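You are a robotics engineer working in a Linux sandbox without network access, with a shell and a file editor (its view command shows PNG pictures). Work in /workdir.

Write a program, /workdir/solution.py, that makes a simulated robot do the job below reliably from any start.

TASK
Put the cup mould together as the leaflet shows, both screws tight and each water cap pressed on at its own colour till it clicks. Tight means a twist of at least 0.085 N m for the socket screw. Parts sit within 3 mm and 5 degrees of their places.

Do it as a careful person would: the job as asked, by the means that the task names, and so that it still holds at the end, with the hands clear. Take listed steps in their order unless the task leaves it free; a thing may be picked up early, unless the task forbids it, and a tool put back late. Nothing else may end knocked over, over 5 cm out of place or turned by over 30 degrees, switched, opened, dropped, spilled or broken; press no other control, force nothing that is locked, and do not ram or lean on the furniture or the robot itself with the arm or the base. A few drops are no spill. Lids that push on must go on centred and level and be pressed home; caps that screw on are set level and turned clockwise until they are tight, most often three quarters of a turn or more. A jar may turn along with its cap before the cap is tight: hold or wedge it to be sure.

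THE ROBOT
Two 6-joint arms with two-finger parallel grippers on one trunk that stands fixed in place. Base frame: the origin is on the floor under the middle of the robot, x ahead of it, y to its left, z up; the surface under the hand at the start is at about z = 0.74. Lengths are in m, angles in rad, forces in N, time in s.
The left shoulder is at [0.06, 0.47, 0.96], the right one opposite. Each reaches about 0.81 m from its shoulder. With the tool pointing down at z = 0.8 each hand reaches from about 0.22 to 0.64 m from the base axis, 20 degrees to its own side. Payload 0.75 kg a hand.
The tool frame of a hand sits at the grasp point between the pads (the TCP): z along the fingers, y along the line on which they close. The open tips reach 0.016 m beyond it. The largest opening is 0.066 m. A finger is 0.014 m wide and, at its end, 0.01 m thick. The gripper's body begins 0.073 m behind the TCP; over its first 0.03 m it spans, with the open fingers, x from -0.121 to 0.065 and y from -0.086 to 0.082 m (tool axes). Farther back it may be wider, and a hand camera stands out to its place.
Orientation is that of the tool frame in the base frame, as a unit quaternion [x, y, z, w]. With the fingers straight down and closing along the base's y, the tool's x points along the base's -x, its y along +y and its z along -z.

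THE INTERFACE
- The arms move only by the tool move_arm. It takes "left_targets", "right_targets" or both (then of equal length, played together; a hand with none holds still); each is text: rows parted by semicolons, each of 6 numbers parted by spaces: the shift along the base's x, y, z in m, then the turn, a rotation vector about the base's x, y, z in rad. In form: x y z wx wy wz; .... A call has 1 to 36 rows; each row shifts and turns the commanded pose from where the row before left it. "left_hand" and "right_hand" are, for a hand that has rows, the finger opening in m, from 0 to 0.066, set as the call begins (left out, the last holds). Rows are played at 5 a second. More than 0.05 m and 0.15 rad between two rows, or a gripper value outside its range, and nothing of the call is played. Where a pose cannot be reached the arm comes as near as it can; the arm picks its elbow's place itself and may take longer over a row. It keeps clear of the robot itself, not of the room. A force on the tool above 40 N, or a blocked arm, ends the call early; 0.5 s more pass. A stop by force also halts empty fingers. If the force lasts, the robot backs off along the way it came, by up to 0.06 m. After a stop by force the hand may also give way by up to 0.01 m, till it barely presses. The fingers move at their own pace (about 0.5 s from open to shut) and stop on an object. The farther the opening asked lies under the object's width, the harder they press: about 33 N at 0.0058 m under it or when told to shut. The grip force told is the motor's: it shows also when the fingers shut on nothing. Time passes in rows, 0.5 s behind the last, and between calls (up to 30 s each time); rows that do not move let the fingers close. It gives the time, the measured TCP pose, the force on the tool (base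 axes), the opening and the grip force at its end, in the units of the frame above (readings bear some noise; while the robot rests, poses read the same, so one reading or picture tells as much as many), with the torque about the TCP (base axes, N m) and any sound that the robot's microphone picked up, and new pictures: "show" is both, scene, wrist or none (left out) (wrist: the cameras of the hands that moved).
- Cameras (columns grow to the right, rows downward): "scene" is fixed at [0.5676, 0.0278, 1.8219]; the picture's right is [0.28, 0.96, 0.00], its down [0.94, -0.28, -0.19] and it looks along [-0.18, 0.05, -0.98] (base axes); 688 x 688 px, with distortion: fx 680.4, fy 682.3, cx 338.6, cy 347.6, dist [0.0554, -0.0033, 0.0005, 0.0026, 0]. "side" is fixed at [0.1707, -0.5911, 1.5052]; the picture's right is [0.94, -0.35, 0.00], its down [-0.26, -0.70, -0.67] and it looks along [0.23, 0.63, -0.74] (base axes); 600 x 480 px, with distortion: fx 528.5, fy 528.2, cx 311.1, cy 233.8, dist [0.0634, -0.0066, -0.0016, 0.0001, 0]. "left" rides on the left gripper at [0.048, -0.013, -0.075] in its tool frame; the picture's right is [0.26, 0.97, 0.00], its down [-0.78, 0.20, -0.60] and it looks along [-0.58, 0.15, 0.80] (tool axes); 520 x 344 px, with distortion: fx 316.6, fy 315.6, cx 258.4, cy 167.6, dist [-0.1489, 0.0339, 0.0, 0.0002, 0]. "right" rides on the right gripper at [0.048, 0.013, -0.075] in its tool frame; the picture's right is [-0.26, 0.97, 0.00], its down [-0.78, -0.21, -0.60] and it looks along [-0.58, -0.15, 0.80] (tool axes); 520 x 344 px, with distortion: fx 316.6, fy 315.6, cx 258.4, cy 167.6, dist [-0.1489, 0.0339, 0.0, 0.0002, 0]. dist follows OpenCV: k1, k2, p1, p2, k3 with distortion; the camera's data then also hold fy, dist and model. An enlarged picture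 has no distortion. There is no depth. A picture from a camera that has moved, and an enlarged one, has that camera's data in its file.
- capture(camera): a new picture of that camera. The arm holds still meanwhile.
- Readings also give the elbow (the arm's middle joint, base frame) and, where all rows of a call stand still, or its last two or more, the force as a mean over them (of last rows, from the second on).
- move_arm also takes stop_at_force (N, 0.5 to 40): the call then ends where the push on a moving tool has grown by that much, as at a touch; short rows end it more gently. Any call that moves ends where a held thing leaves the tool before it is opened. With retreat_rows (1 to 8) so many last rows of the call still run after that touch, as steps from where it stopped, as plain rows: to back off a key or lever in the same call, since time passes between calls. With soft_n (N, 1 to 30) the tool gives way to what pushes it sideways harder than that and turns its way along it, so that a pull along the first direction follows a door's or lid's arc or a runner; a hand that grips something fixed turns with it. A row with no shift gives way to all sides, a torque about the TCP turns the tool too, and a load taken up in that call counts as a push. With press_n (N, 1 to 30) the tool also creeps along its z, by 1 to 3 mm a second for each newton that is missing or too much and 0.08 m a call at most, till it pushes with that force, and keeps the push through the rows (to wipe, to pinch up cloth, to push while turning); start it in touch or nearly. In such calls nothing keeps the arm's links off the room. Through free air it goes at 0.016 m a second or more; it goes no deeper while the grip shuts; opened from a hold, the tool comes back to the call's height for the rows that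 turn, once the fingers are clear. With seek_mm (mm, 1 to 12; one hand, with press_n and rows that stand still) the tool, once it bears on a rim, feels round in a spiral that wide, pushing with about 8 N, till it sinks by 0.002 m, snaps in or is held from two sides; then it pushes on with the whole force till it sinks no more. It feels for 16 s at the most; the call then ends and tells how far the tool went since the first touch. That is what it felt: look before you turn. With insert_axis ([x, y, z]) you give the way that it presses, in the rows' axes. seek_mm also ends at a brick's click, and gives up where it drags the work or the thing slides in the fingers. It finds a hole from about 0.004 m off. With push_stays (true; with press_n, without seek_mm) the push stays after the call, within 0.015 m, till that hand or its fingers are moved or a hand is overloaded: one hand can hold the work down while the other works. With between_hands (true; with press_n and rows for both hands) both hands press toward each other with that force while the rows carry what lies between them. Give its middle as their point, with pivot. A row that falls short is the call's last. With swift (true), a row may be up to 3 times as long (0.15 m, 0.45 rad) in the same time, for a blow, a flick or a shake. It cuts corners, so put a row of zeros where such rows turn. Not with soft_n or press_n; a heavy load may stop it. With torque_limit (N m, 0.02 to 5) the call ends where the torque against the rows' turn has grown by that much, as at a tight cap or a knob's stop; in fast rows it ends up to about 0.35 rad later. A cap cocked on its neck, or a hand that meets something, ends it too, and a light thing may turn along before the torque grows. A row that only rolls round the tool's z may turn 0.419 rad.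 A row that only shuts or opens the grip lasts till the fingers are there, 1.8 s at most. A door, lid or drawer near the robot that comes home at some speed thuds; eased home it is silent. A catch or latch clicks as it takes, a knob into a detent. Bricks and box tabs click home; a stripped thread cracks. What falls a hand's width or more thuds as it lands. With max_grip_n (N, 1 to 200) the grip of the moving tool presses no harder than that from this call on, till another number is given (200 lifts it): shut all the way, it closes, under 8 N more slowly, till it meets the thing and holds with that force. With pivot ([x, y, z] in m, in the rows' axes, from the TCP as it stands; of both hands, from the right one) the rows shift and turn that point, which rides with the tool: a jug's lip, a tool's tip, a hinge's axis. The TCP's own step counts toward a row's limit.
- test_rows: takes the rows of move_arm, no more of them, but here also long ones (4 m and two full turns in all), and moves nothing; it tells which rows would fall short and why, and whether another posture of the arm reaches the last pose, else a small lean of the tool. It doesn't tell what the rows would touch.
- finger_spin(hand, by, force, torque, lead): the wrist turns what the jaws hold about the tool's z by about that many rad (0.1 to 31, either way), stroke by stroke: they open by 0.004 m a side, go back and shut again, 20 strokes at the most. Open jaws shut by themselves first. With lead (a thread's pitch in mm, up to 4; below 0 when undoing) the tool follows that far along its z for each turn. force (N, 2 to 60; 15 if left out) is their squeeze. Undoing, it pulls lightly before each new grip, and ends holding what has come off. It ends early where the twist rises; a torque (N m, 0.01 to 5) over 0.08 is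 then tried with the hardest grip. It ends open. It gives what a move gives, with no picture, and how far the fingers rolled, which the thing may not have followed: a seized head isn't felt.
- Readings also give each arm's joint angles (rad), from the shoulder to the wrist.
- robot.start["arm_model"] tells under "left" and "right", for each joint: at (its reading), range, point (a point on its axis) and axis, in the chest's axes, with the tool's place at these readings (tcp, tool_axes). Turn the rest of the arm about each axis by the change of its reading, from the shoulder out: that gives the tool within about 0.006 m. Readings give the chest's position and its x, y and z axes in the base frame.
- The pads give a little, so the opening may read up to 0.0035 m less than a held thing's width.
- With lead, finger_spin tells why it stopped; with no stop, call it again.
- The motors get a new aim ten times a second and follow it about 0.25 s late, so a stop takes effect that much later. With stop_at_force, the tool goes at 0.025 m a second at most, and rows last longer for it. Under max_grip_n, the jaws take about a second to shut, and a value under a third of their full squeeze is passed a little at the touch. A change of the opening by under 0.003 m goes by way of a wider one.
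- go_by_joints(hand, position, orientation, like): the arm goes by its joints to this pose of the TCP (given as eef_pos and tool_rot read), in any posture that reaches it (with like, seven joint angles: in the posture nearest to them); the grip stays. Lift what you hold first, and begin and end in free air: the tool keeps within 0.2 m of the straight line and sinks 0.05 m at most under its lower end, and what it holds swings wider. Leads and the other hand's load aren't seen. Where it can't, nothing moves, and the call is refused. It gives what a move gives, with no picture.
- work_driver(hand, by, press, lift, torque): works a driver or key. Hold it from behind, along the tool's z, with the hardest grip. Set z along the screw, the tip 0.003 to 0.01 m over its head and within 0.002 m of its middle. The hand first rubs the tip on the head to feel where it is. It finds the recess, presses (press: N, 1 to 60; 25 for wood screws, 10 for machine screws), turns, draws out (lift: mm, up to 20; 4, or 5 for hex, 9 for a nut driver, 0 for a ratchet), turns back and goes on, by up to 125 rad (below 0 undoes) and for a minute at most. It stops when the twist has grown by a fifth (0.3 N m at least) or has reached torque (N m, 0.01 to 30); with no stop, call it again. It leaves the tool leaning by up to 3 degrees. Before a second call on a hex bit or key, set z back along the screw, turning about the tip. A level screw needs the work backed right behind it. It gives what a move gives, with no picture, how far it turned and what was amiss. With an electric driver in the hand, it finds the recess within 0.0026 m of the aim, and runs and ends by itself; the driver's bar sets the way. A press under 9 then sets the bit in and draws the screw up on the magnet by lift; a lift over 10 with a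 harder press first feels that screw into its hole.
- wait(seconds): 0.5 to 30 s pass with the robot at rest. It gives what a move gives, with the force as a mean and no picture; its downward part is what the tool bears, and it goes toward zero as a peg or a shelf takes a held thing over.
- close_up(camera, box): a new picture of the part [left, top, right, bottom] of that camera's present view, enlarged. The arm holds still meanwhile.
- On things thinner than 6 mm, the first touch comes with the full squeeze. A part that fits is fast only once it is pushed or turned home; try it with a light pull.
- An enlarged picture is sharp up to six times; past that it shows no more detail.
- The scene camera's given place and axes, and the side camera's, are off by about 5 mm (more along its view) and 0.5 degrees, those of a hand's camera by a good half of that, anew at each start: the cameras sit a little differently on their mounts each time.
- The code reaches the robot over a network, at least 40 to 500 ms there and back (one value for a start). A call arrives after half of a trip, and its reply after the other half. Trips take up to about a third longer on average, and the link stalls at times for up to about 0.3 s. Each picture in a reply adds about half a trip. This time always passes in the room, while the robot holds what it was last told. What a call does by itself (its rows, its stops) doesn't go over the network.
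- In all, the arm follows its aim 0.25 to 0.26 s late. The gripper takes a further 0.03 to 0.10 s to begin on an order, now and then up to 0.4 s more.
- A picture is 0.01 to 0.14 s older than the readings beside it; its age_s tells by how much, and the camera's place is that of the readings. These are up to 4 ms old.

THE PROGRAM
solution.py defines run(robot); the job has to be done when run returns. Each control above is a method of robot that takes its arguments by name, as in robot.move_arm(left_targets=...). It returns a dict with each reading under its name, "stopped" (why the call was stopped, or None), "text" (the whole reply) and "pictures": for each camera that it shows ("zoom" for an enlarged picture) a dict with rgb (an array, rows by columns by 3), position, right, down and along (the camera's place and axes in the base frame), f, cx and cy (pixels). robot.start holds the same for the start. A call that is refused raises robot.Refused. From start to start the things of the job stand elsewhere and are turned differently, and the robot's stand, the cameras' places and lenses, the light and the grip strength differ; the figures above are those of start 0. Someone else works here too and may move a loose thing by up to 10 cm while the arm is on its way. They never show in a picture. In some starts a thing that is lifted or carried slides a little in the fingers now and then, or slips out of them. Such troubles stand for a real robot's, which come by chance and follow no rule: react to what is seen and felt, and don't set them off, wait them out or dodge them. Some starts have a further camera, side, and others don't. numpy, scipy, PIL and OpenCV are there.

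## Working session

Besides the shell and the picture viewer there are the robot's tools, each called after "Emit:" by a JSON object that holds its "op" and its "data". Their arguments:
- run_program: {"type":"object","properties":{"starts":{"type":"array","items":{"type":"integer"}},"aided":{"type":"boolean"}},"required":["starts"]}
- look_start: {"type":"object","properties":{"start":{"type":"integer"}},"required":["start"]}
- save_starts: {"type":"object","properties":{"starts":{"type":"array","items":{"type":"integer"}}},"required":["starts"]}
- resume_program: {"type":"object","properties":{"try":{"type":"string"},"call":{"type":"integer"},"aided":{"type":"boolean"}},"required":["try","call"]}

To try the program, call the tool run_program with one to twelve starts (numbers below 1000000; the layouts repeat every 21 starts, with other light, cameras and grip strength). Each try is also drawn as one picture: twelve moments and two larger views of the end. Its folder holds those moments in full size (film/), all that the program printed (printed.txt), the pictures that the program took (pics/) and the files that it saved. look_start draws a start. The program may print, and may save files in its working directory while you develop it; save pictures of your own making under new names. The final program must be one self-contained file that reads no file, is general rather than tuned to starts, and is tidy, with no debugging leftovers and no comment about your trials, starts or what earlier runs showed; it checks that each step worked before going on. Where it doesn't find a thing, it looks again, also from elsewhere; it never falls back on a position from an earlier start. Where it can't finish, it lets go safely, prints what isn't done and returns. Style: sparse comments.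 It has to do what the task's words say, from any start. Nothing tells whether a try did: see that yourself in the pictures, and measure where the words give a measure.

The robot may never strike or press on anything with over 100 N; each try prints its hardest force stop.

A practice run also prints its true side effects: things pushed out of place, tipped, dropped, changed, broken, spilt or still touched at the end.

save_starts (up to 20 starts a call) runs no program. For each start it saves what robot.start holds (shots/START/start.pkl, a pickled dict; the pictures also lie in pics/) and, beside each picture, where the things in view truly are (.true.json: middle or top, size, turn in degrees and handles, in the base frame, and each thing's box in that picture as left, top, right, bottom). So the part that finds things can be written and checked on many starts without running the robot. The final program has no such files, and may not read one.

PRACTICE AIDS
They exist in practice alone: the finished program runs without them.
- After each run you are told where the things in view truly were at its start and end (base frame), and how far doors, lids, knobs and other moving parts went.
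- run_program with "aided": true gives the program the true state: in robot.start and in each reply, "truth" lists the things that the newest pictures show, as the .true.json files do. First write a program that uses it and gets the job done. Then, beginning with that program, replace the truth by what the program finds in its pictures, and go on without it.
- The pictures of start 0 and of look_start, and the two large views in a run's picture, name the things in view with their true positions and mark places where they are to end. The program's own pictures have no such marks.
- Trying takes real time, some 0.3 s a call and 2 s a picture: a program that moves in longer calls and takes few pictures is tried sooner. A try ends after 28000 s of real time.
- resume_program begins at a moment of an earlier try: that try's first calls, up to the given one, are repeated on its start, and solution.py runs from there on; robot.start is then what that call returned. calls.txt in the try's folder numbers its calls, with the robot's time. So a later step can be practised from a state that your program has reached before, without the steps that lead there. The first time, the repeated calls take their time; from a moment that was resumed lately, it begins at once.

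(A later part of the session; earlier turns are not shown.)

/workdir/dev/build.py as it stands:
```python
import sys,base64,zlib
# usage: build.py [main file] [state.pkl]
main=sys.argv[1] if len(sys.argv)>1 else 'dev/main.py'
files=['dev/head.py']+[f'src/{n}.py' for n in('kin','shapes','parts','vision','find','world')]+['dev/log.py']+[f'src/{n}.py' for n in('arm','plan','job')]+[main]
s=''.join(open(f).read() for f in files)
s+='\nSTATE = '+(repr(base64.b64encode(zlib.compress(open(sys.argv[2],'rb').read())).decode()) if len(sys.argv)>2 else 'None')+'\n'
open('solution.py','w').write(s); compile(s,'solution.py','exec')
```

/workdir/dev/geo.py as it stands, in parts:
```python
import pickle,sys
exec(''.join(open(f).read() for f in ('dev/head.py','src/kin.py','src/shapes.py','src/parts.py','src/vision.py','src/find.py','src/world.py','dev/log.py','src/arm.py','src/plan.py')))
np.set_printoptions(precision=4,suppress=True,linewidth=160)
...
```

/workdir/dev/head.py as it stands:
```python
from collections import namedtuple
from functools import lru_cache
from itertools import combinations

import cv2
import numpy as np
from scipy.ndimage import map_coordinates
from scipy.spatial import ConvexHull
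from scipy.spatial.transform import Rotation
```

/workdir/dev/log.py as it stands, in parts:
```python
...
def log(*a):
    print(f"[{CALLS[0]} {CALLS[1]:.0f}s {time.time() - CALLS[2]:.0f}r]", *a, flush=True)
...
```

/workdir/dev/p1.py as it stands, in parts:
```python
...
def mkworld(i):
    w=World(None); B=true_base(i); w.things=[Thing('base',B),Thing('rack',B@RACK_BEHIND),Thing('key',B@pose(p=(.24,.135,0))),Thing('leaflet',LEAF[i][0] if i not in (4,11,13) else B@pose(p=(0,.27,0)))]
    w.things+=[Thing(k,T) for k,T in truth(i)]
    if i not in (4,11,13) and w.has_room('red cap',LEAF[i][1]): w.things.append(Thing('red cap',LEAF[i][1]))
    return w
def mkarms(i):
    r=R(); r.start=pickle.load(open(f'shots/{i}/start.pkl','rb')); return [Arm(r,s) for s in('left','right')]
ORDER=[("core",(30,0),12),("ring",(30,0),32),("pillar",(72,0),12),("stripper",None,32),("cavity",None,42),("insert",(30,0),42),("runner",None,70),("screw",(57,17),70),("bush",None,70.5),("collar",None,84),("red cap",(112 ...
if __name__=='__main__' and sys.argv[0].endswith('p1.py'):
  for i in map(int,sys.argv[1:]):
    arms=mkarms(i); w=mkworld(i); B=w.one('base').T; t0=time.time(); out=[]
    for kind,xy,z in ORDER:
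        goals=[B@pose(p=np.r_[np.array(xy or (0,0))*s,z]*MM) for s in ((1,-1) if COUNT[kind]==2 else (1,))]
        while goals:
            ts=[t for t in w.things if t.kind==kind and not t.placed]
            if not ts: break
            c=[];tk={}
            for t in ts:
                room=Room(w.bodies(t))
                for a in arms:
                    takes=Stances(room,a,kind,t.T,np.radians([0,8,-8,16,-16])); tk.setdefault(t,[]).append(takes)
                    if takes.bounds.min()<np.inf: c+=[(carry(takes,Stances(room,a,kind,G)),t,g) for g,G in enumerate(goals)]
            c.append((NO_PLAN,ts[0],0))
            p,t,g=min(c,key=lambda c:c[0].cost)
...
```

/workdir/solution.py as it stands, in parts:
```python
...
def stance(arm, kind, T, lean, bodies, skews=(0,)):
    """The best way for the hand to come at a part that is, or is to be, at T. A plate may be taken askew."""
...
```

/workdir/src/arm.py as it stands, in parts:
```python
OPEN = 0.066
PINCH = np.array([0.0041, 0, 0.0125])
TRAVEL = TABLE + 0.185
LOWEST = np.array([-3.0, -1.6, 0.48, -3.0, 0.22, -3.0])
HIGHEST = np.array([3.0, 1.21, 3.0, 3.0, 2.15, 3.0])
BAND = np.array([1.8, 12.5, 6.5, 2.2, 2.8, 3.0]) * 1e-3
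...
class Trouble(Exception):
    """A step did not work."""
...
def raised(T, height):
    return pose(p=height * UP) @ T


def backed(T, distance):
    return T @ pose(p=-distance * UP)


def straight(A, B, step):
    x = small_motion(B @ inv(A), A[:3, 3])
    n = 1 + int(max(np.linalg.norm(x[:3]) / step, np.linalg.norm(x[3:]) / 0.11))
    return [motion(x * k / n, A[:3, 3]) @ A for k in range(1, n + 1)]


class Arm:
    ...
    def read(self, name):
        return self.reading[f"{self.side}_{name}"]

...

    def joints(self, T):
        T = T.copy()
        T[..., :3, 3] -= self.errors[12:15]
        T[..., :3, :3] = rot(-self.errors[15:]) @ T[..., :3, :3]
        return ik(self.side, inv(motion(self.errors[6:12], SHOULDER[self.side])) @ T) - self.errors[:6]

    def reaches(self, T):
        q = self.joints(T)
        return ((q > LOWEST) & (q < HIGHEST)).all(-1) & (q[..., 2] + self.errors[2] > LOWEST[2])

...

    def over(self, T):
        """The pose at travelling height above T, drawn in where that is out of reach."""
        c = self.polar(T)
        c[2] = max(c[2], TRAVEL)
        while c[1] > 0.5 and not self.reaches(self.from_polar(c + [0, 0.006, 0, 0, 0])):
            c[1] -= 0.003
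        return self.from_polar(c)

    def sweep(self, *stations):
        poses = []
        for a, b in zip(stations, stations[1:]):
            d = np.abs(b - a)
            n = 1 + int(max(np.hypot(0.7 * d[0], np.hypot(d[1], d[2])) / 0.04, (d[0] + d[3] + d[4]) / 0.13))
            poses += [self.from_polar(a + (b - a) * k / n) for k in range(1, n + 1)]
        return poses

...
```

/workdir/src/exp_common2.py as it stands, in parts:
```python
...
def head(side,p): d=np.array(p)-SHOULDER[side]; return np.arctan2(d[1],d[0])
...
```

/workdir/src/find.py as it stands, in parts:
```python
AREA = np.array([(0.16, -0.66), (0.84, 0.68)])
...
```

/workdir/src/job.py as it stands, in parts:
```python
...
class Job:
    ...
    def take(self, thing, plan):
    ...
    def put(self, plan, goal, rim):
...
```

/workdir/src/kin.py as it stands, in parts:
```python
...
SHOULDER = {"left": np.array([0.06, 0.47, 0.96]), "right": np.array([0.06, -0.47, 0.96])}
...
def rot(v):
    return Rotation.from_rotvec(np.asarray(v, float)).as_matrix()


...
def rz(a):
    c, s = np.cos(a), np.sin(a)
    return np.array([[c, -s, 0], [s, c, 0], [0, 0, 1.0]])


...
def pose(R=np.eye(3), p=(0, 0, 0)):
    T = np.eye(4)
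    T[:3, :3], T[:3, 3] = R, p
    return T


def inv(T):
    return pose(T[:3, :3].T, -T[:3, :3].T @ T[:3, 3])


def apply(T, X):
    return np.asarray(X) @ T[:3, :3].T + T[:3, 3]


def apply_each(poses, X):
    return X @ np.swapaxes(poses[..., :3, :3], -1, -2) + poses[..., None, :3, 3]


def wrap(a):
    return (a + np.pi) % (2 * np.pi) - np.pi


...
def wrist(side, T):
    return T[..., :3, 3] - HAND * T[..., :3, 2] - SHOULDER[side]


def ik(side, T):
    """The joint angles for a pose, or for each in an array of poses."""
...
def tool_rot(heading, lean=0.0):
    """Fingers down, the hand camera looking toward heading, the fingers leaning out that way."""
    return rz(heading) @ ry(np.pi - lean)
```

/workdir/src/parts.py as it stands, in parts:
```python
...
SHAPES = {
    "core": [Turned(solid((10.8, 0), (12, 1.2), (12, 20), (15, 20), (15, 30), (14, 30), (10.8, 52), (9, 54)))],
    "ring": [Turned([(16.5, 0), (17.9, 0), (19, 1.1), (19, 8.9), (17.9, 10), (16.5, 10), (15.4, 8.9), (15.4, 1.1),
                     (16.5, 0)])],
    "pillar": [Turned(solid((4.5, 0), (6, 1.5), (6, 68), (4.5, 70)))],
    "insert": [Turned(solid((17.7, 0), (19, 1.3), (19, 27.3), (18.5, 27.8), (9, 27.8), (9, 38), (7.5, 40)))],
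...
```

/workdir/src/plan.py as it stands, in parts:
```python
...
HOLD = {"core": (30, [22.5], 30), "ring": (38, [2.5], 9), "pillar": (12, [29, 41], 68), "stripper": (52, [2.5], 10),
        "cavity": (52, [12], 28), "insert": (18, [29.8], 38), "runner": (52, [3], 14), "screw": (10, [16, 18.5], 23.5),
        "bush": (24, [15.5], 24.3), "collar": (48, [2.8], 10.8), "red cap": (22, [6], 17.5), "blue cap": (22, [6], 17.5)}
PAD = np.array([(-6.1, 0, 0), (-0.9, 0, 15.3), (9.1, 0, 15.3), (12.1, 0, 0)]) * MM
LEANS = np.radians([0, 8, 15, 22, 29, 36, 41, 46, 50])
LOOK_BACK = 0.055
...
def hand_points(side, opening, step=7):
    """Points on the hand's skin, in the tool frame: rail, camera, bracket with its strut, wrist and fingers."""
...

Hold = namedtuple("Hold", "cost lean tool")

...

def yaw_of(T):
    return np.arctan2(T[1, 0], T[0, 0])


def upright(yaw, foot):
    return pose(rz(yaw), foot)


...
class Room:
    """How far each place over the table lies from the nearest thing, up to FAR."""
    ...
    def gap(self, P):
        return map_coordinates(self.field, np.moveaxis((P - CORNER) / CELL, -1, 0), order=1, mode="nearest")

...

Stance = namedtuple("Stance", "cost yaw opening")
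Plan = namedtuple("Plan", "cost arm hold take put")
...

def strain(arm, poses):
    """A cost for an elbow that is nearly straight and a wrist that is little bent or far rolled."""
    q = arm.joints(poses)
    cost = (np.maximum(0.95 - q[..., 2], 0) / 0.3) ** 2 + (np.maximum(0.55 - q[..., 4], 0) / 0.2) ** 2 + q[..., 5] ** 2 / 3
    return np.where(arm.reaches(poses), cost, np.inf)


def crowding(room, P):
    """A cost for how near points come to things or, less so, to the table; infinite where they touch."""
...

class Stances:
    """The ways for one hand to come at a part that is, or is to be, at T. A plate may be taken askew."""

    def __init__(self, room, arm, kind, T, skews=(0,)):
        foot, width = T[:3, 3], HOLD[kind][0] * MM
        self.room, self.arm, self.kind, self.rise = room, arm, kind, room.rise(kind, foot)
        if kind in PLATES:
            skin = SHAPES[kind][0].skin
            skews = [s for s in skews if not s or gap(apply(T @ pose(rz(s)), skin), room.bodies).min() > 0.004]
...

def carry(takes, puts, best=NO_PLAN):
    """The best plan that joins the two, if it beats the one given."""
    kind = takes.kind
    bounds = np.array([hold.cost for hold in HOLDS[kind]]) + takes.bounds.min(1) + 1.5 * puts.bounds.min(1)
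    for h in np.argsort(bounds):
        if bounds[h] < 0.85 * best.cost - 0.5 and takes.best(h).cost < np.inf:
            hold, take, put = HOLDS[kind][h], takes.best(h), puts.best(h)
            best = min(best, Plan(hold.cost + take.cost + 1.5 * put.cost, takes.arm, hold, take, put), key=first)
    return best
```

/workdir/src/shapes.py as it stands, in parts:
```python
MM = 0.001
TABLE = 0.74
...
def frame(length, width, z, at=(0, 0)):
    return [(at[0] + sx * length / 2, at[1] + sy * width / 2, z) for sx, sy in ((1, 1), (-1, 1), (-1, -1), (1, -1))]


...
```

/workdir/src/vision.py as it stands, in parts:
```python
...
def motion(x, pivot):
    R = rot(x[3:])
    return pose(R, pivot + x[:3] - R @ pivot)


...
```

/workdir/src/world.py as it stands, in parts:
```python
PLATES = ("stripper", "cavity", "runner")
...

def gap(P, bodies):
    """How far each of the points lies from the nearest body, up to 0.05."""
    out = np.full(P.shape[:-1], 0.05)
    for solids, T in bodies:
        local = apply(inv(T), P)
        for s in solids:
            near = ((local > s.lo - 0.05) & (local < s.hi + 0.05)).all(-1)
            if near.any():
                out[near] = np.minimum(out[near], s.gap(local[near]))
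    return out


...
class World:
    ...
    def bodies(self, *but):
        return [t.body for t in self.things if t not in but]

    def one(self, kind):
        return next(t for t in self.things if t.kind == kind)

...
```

```bash
cd /workdir; cp -r src src_ctx4; python3 - <<'E'
import re
p='src/arm.py'; s=open(p).read()
s=s.replace('''    def joints(self, T):
        T = T.copy()
        T[..., :3, 3] -= self.errors[12:15]
        T[..., :3, :3] = rot(-self.errors[15:]) @ T[..., :3, :3]
        return ik(self.side, inv(motion(self.errors[6:12], SHOULDER[self.side])) @ T) - self.errors[:6]
''','''    def nominal(self, T):
        T = T.copy()
        T[..., :3, 3] -= self.errors[12:15]
        T[..., :3, :3] = rot(-self.errors[15:]) @ T[..., :3, :3]
        return inv(motion(self.errors[6:12], SHOULDER[self.side])) @ T

    def joints(self, T):
        return ik(self.side, self.nominal(T)) - self.errors[:6]
''')
a=s.index('    def over(self, T):'); b=s.index('    def sweep(')
s=s[:a]+'''    def ascent(self, T, height):
        """Poses from T straight up by height, drawn in where that is out of reach."""
        poses = np.array([raised(T, z) for z in spaced(max(height, 0))])
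        W = wrist(self.side, self.nominal(poses))
        out, most = np.hypot(W[:, 0], W[:, 1]), max(REACH, min(np.linalg.norm(W[0]), REACH + 0.003))
        poses[:, :2, 3] -= W[:, :2] * np.maximum(1 - np.sqrt(most ** 2 - W[:, 2] ** 2) / out, 0)[:, None]
        return list(poses)

    def way_up(self, T, lift=0.0, back=0.0):
        """Poses from T up by lift, back along the fingers, and on up to travelling height."""
        way = self.ascent(T, lift)
        way += [backed(way[-1], d) for d in spaced(back)[1:]]
        return way + self.ascent(way[-1], TRAVEL - way[-1][2, 3])[1:]

'''+s[b:]
s=s.replace('''def straight(A, B, step):''','''def spaced(length):
    return np.linspace(0, length, 1 + int(np.ceil(length / 0.015)))


def straight(A, B, step):''')
s=s.replace("TRAVEL = TABLE + 0.185\n","TRAVEL = TABLE + 0.185\nREACH = 0.596\n")
open(p,'w').write(s)

p='src/world.py'; s=open(p).read()
s=s.replace('''def gap(P, bodies):
    """How far each of the points lies from the nearest body, up to 0.05."""
    out = np.full(P.shape[:-1], 0.05)''','''def gap(P, bodies, far=0.05):
    """How far each of the points lies from the nearest body, up to far."""
    out = np.full(P.shape[:-1], far)''').replace("(local > s.lo - 0.05) & (local < s.hi + 0.05)","(local > s.lo - far) & (local < s.hi + far)")
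open(p,'w').write(s)

p='src/plan.py'; s=open(p).read()
a=s.index('Hold = namedtuple'); b=s.index('def yaw_of(')
s=s[:a]+'''Hold = namedtuple("Hold", "cost lean tool width openings")


def holds(kind):
    """The ways to hold a part, each with the tool's pose in the part's frame."""
    width, heights, top = HOLD[kind]
    plate = kind in PLATES
    styles = [(0.5 * k, 0, width, height, (14, 9, 6), LEANS) for k, height in enumerate(heights)]
    if plate:
        styles.append((30, np.pi / 2, WEB[kind], top - 7, (10,), LEANS[:5]))
    out = []
    for cost, heading, width, height, margins, leans in styles:
        for lean, shift in product(leans, (0,) if plate else (0, -0.002, 0.002, -0.0035, 0.0035)):
            R = tool_rot(0, lean)
            T = pose(R, [shift - R[0] @ PINCH, 0, height * MM - (PAD @ R[2]).min()])
            x, _, z = apply(T, PAD[::-1]).T
            bearing = top * MM - np.interp(0, np.maximum.accumulate(x), z)
            if bearing > 0.0028:
                out.append(Hold(cost + 5 * lean ** 2 + (shift / 0.0022) ** 2 + (0.004 / bearing) ** 2, lean,
                                pose(rz(heading)) @ T, width * MM, [(width + m) * MM for m in margins]))
    return out


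HOLDS = {kind: holds(kind) for kind in HOLD}


'''+s[b:]
s=s.replace('"cavity": (52, [12], 28)','"cavity": (52, [12, 16], 28)')
s=s.replace('PAD = np.array','# A plate can also be held by the web between its two big holes.\nWEB = {"stripper": 22.6, "cavity": 23.8, "runner": 45.7}\nPAD = np.array')
a=s.index('Stance = namedtuple'); b=s.index('def strain(')
s=s[:a]+'''# The empty hand comes or goes by `back` along its fingers; `way` is the lift and the way back with the part.
Stance = namedtuple("Stance", "cost yaw opening back way")
Plan = namedtuple("Plan", "cost arm hold take put")
NO_STANCE = Stance(np.inf, 0, OPEN, 0, (0, 0))
NO_PLAN = Plan(np.inf, None, None, None, None)
LOW_WAYS = [(0.005, 0.06), (0.02, 0.06), (0.005, 0.1), (0.02, 0.1), (0.005, 0.14)]


'''+s[b:]
a=s.index('class Stances:'); b=s.index('def carry(')
s=s[:a]+'''def good_enough(choices, rate):
    """The cost and the best of the choices, which are rated in turn till one is good; later ones cost more."""
    best = (np.inf, choices[0])
    for k, choice in enumerate(choices):
        if best[0] > 1.5 * k + 0.5 or k == 0:
            best = min(best, (rate(choice) + 1.5 * k, choice), key=first)
    return best


class Stances:
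    """The ways for one hand to take a part from T, or to put it there."""

    def __init__(self, room, arm, kind, T, taking):
        foot = T[:3, 3]
        self.room, self.arm, self.kind, self.known = room, arm, kind, {}
        rise = room.rise(kind, foot)
        self.ways = [(rise, 0.0)] + (LOW_WAYS if taking else [])
        if kind in PLATES:
            self.yaws = yaw_of(T) + np.array([0, np.pi])
        else:
            self.yaws = yaw_of(room.bodies[0][1]) + np.radians(np.arange(0, 360, 7.5))
        tools = np.array([upright(yaw, foot) for yaw in self.yaws]) @ np.array([h.tool for h in HOLDS[kind]])[:, None]
        costs = strain(arm, np.array([tools, raised(tools, 0.025 if taking else rise), backed(tools, LOOK_BACK)])).max(0)
        costs[arm.joints(raised(tools, TRAVEL - foot[2]))[..., 4] < LOWEST[4]] = np.inf
        self.tools, self.costs, self.bounds = tools, costs, costs.copy()
        for h, hold in enumerate(HOLDS[kind]):
            fit = costs[h] < np.inf
            if fit.any():
                P = apply_each(tools[h, fit], hand_points(arm.side, hold.openings[-1], 30))
                self.bounds[h, fit] += crowding(room, P)

    def best(self, h):
        """The best stance with hold h."""
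        if h not in self.known:
            best = NO_STANCE
            for y in np.argsort(self.bounds[h])[:12]:
                if self.bounds[h, y] < best.cost - 0.5:
                    best = min(best, self.closely(h, y, best.cost - self.costs[h, y]), key=first)
            self.known[h] = best
        return self.known[h]

    def least(self):
        """The cost of the best hold and stance."""
        costs, best = np.array([hold.cost for hold in HOLDS[self.kind]]), np.inf
        bounds = costs + self.bounds.min(1)
        for h in np.argsort(bounds):
            if bounds[h] < 0.8 * best - 1:
                best = min(best, costs[h] + self.best(h).cost)
        return best

    def rate(self, poses, P):
        poses = np.array(poses)
        return crowding(self.room, apply_each(poses, P).reshape(-1, 3)) if self.arm.reaches(poses).all() else np.inf

    def closely(self, h, y, limit):
        arm, hold, tool = self.arm, HOLDS[self.kind][h], self.tools[h, y]
        skin = apply(inv(hold.tool), SHAPES[self.kind][0].skin)

        def loaded(way):
            poses = arm.way_up(tool, *way)
            free = len(spaced(way[0])) - 1
            part = self.room.gap(apply_each(np.array(poses[free:]), skin)).min()
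            return self.rate(poses[1:], hand_points(arm.side, hold.width)) if part > 0.0025 else np.inf

        near = [backed(tool, d) for d in (0, 0.012, 0.03)]
        cost, opening = good_enough(hold.openings, lambda o: self.rate(near, hand_points(arm.side, o)))
        if cost >= limit:
            return NO_STANCE
        far, back = good_enough((LOOK_BACK, 0.1, 0.14),
                                lambda d: self.rate(arm.way_up(tool, 0, d)[3:], hand_points(arm.side, opening)))
        if far >= limit:
            return NO_STANCE
        out, way = good_enough(self.ways, loaded)
        return Stance(self.costs[h, y] + max(cost, far, out), self.yaws[y], opening, back, way)


'''+s[b:]
open(p,'w').write(s)
p='dev/head.py'; s=open(p).read(); s=s.replace("import combinations","import combinations, product"); open(p,'w').write(s)
E
cat > src/order.py <<'E'


# In the leaflet's order: the part, its places (mm, the mould's axes), the height of its foot there,
# and the height at which it meets a rim on the way down.
Step = namedtuple("Step", "kind places foot rim")
STEPS = [Step("core", [(30, 0), (-30, 0)], 12, 32),
         Step("ring", [(30, 0), (-30, 0)], 32, 54),
         Step("pillar", [(72, 0), (-72, 0)], 12, 32),
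         Step("stripper", [(0, 0)], 32, 82),
         Step("cavity", [(0, 0)], 42, 82),
         Step("insert", [(30, 0), (-30, 0)], 42, 70),
         Step("runner", [(0, 0)], 70, 82),
         Step("screw", [(57, 17), (-57, -17)], 70, 84),
         Step("bush", [(0, 0)], 70.5, 84),
         Step("collar", [(0, 0)], 84, 96),
         Step("red cap", [(112, -36)], 12, 28),
         Step("blue cap", [(-112, -36)], 12, 28)]
STAGE = {step.kind: k for k, step in enumerate(STEPS)}
DETOUR = 30
Move = namedtuple("Move", "thing plan goal final")


class Planner:
    """Chooses the next move: a part into the mould, or to a handier spot on the table."""

    def __init__(self, world, arms):
        self.world, self.arms, self.times = world, arms, {}
        feet = np.vstack([apply(t.T, s.skin) for t in world.things if t.kind != "leaflet" for s in t.solids])
        self.table = ConvexHull(feet[:, :2]).equations

    def waiting(self, kind=None):
        return [t for t in self.world.things if t.loose and not t.placed and kind in (None, t.kind)]

    def goals(self, kind):
        """The places for this kind that are still empty."""
        step, side = STEPS[STAGE[kind]], (self.world.red_side if "cap" in kind else 1, 1)
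        goals = [self.world.one("base").T @ pose(p=np.r_[np.multiply(place, side), step.foot] * MM) for place in step.places]
        filled = [t.T[:2, 3] for t in self.world.things if t.placed and t.kind == kind]
        return [G for G in goals if all(np.linalg.norm(p - G[:2, 3]) > 0.01 for p in filled)]

    def foreseen(self, stage, *but):
        """The bodies as they will stand when that step begins."""
        stay = [t.body for t in self.world.things if t not in but and (t.placed or STAGE.get(t.kind, stage) >= stage)]
        return stay + [(SHAPES[step.kind], G) for step in STEPS[:stage] for G in self.goals(step.kind)]

    def stances(self, bodies, kind, T, taking):
        room = Room(bodies)
        return [Stances(room, arm, kind, T, taking) for arm in self.arms]

    def take_cost(self, thing, bodies):
        return min(s.least() for s in self.stances(bodies, thing.kind, thing.T, True))

    def time_for(self, thing, stage):
        """The step at which the part is best picked up: the growing mould may bar the way to it later."""
        if thing not in self.times:
            own = STAGE[thing.kind]
            costs = {own: self.take_cost(thing, self.foreseen(own, thing))}
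            if costs[own] > DETOUR:
                for k in range(own - 1, stage - 1, -1):
                    costs[k] = DETOUR + self.take_cost(thing, self.foreseen(k, thing))
            self.times[thing] = min(costs, key=costs.get)
            log("   time for", thing.kind, {k: round(c) if c < 1e9 else c for k, c in costs.items()}) if len(costs) > 1 else 0  #D
        return self.times[thing]

    def direct(self, thing, goal, bodies):
        """The best plan to carry the part to its goal, and the cost of doing so directly or by a detour."""
        takes, puts = self.stances(bodies, thing.kind, thing.T, True), self.stances(bodies, thing.kind, goal, False)
        plan = NO_PLAN
        for pair in zip(takes, puts):
            plan = carry(*pair, plan)
        if plan.cost < DETOUR:
            return plan, plan.cost
        return plan, min(plan.cost, DETOUR + min(s.least() for s in takes) + 1.5 * min(s.least() for s in puts))

    def spots(self, kind, bodies, arms):
        """Free places on the table, those first that are roomy and handy for these arms."""
        points = np.array([(x, y, TABLE) for x in np.arange(*AREA[:, 0], 0.02) for y in np.arange(*AREA[:, 1], 0.02)])
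        yaws = np.radians(np.arange(0, 180, 30)) if kind in PLATES else [0]
        poses = np.array([upright(yaw, p) for p in points for yaw in yaws])
        skin = SHAPES[kind][0].skin
        P = apply_each(poses, skin[::1 + len(skin) // 60])
        on_table = (P[..., :2] @ self.table[:, :2].T + self.table[:, 2]).max((1, 2)) < 0
        poses, clear = poses[on_table], gap(P[on_table], bodies, 0.08).min(1)
        costs = ((0.08 - clear) / 0.025) ** 2
        for arm in arms:
            d = (poses[:, :3, 3] - SHOULDER[arm.side]) * (1, 1, 0)
            costs += ((np.linalg.norm(d, axis=1) - 0.54) / 0.09) ** 2
            if kind in PLATES:
                costs += 2 * (1 - ((d * poses[:, :3, 0]).sum(1) ** 2 / (d * d).sum(1)))
        out = []
        for T in poses[np.argsort(costs)][clear[np.argsort(costs)] > 0.012]:
            if all(np.linalg.norm((T - U)[:3, 3]) > 0.035 or abs(wrap(yaw_of(T) - yaw_of(U))) > 0.6 for U in out):
                out.append(T)
                if len(out) == 12:
                    break
        return out

    def detour(self, thing, goal):
        """The best move to a spot from which the part can be taken to its goal when its time comes."""
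        kind, best, least = thing.kind, None, np.inf
        now, then = self.world.bodies(thing), self.foreseen(STAGE[kind], thing)
        room, later = Room(now), Room(then)
        for takes, puts in product(self.stances(now, kind, thing.T, True), self.stances(then, kind, goal, False)):
            bound = takes.least() + 1.5 * puts.least()
            for spot in self.spots(kind, now, (takes.arm, puts.arm)) if bound < least else ():
                if bound + 4 < least:
                    plan = carry(takes, Stances(room, takes.arm, kind, spot, False))
                    if plan.cost < least:
                        cost = plan.cost + carry(Stances(later, puts.arm, kind, spot, True), puts).cost
                        if cost < least:
                            best, least = Move(thing, plan, spot, False), cost
        return best

    def aside(self, thing):
        moves = (self.detour(thing, goal) for goal in self.goals(thing.kind))
        return next((move for move in moves if move), None)

    def next_move(self, stage):
        kind = STEPS[stage].kind
        for thing in self.waiting():
            if thing.kind != kind and self.time_for(thing, stage) <= stage:
                self.times[thing] = STAGE[thing.kind]
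                move = self.aside(thing)
                if move:
                    return move
        things, goals, options = self.waiting(kind), self.goals(kind), []
        for (i, thing), (j, goal) in product(enumerate(things), enumerate(goals)):
            plan, cost = self.direct(thing, goal, self.world.bodies(thing))
            then = 0
            if cost < np.inf and len(things) == len(goals) == 2:
                then = self.direct(things[1 - i], goals[1 - j], [*self.world.bodies(*things), (thing.solids, goal)])[1]
            options.append((cost + min(then, 500), cost, Move(thing, plan, goal, True)))
        for _, cost, move in sorted(options, key=first):
            detour = self.detour(move.thing, move.goal) if cost < move.plan.cost else None
            if detour or move.plan.cost < np.inf:
                return detour or move
        for thing, other in product(things, self.waiting()):
            if 0 < np.linalg.norm(other.middle - thing.middle) < 0.15:
                move = self.take_cost(thing, self.world.bodies(thing, other)) < np.inf and self.aside(other)
                if move:
                    return move
        raise Trouble(f"no way to reach the {kind}" if things else f"the {kind} is not in sight")
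E
sed -i "s/'src\/plan.py')/'src\/plan.py','src\/order.py')/" dev/geo.py; sed -i "s/'arm','plan','job'/'arm','plan','order','job'/" dev/build.py
python3 - <<'E'
p='/workdir/dev/p1.py'; s=open(p).read()
s=s[:s.index("ORDER=[")]+'''if __name__=='__main__' and sys.argv[0].endswith('p1.py'):
  for i in map(int,sys.argv[1:]):
    arms=mkarms(i); w=mkworld(i); w.red_side=1; B=w.one('base').T; t0=time.time(); out=[]; P=Planner(w,arms)
    for stage,step in enumerate(STEPS):
        n=0
        while P.goals(step.kind) and P.waiting(step.kind) and n<6:
            n+=1
            try: m=P.next_move(stage)
            except Trouble as e:
                t=P.waiting(step.kind)[0]; out.append(f'FAIL {e} {(inv(B)@t.T)[:2,3]*1e3}'); t.T=P.goals(step.kind)[0]; t.placed=True; continue
            p=m.plan
            if p.cost>14 or not m.final: out.append(f'{m.thing.kind}:{p.arm.side[0]}{np.degrees(p.hold.lean):.0f}/{p.take.cost:.0f}/{p.put.cost:.0f}'+(f'{p.take.way}' if p.take.way[1] else '')+(f'b{p.take.back}' if p.take.back>.06 else '')+('' if m.final else f'@{stage}{((inv(B)@m.thing.T)[:2,3]*1e3).round()}->{((inv(B)@m.goal)[:2,3]*1e3).round()}')+('WEB' if p.hold.cost>29 else ''))
            m.thing.T=m.goal; m.thing.placed=m.final
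    print(i,B[:2,3].round(2),' '.join(out),round(time.time()-t0),flush=True)
'''
open(p,'w').write(s)
E
export OMP_NUM_THREADS=1 OPENBLAS_NUM_THREADS=1; (timeout 550 python3 dev/p1.py 0 2 3 5 8 > my/p1a.txt 2>&1 &) ; timeout 550 python3 dev/p1.py 9 11 13 15 16 18 > my/p1b.txt 2>&1; sleep 5; cat my/p1a.txt my/p1b.txt
```

```text
[0 0s 4r]    time for screw {7: inf, 6: inf, 5: inf, 4: 41, 3: 41, 2: 41, 1: 41, 0: 41}
0 [0.46 0.03] core:r46/3/6 screw:l29/6/1@4[-19. 118.]->[-210.   60.] insert:r15/0/9 19
2 [ 0.41 -0.07] insert:l36/0/9 15
3 [ 0.46 -0.02] ring:r50/16/6(0.005, 0.06)b0.1 insert:r15/0/9 16
[0 0s 51r]    time for runner {6: 31, 5: 61, 4: 61, 3: 61, 2: 61, 1: 61, 0: 61}
5 [0.51 0.18] insert:r22/0/0@5[424.  58.]->[ 120. -110.] insert:l41/0/10 runner:l22/0/1@6[-338.  193.]->[-300.   90.]WEB 19
[0 0s 70r]    time for ring {1: inf, 0: 35}
[0 0s 73r]    time for screw {7: inf, 6: inf, 5: inf, 4: 39, 3: 38, 2: 34, 1: 34, 0: 34}
8 [0.51 0.03] ring:l29/4/1@0[-17.  81.]->[  70. -150.] screw:l36/1/1@0[33. 71.]->[ -30. -110.] insert:l22/1/9 insert:r22/0/9 17
9 [0.46 0.03] FAIL no way to reach the core [182. 195.] insert:r15/0/9 screw:r36/15/7b0.1 bush:l41/1/8 21
11 [0.46 0.08] insert:l41/1/10 screw:r50/6/8(0.005, 0.06) 14
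13 [0.51 0.13] insert:l22/0/9 13
[0 0s 48r]    time for runner {6: 31, 5: 61, 4: 61, 3: 61, 2: 61, 1: 61, 0: 61}
15 [ 0.46 -0.02] insert:r8/0/9 insert:r22/0/9 runner:l15/0/1@6[-339.  211.]->[-380.  140.]WEB bush:r36/1/8 21
[0 0s 70r]    time for screw {7: inf, 6: inf, 5: inf, 4: inf, 3: inf, 2: inf, 1: inf, 0: inf}
16 [0.46 0.03] insert:r15/1/9 FAIL no way to reach the screw [  8. 158.] 15
18 [0.51 0.13] insert:r46/1/9 insert:l22/1/9 screw:l29/14/1 11
```

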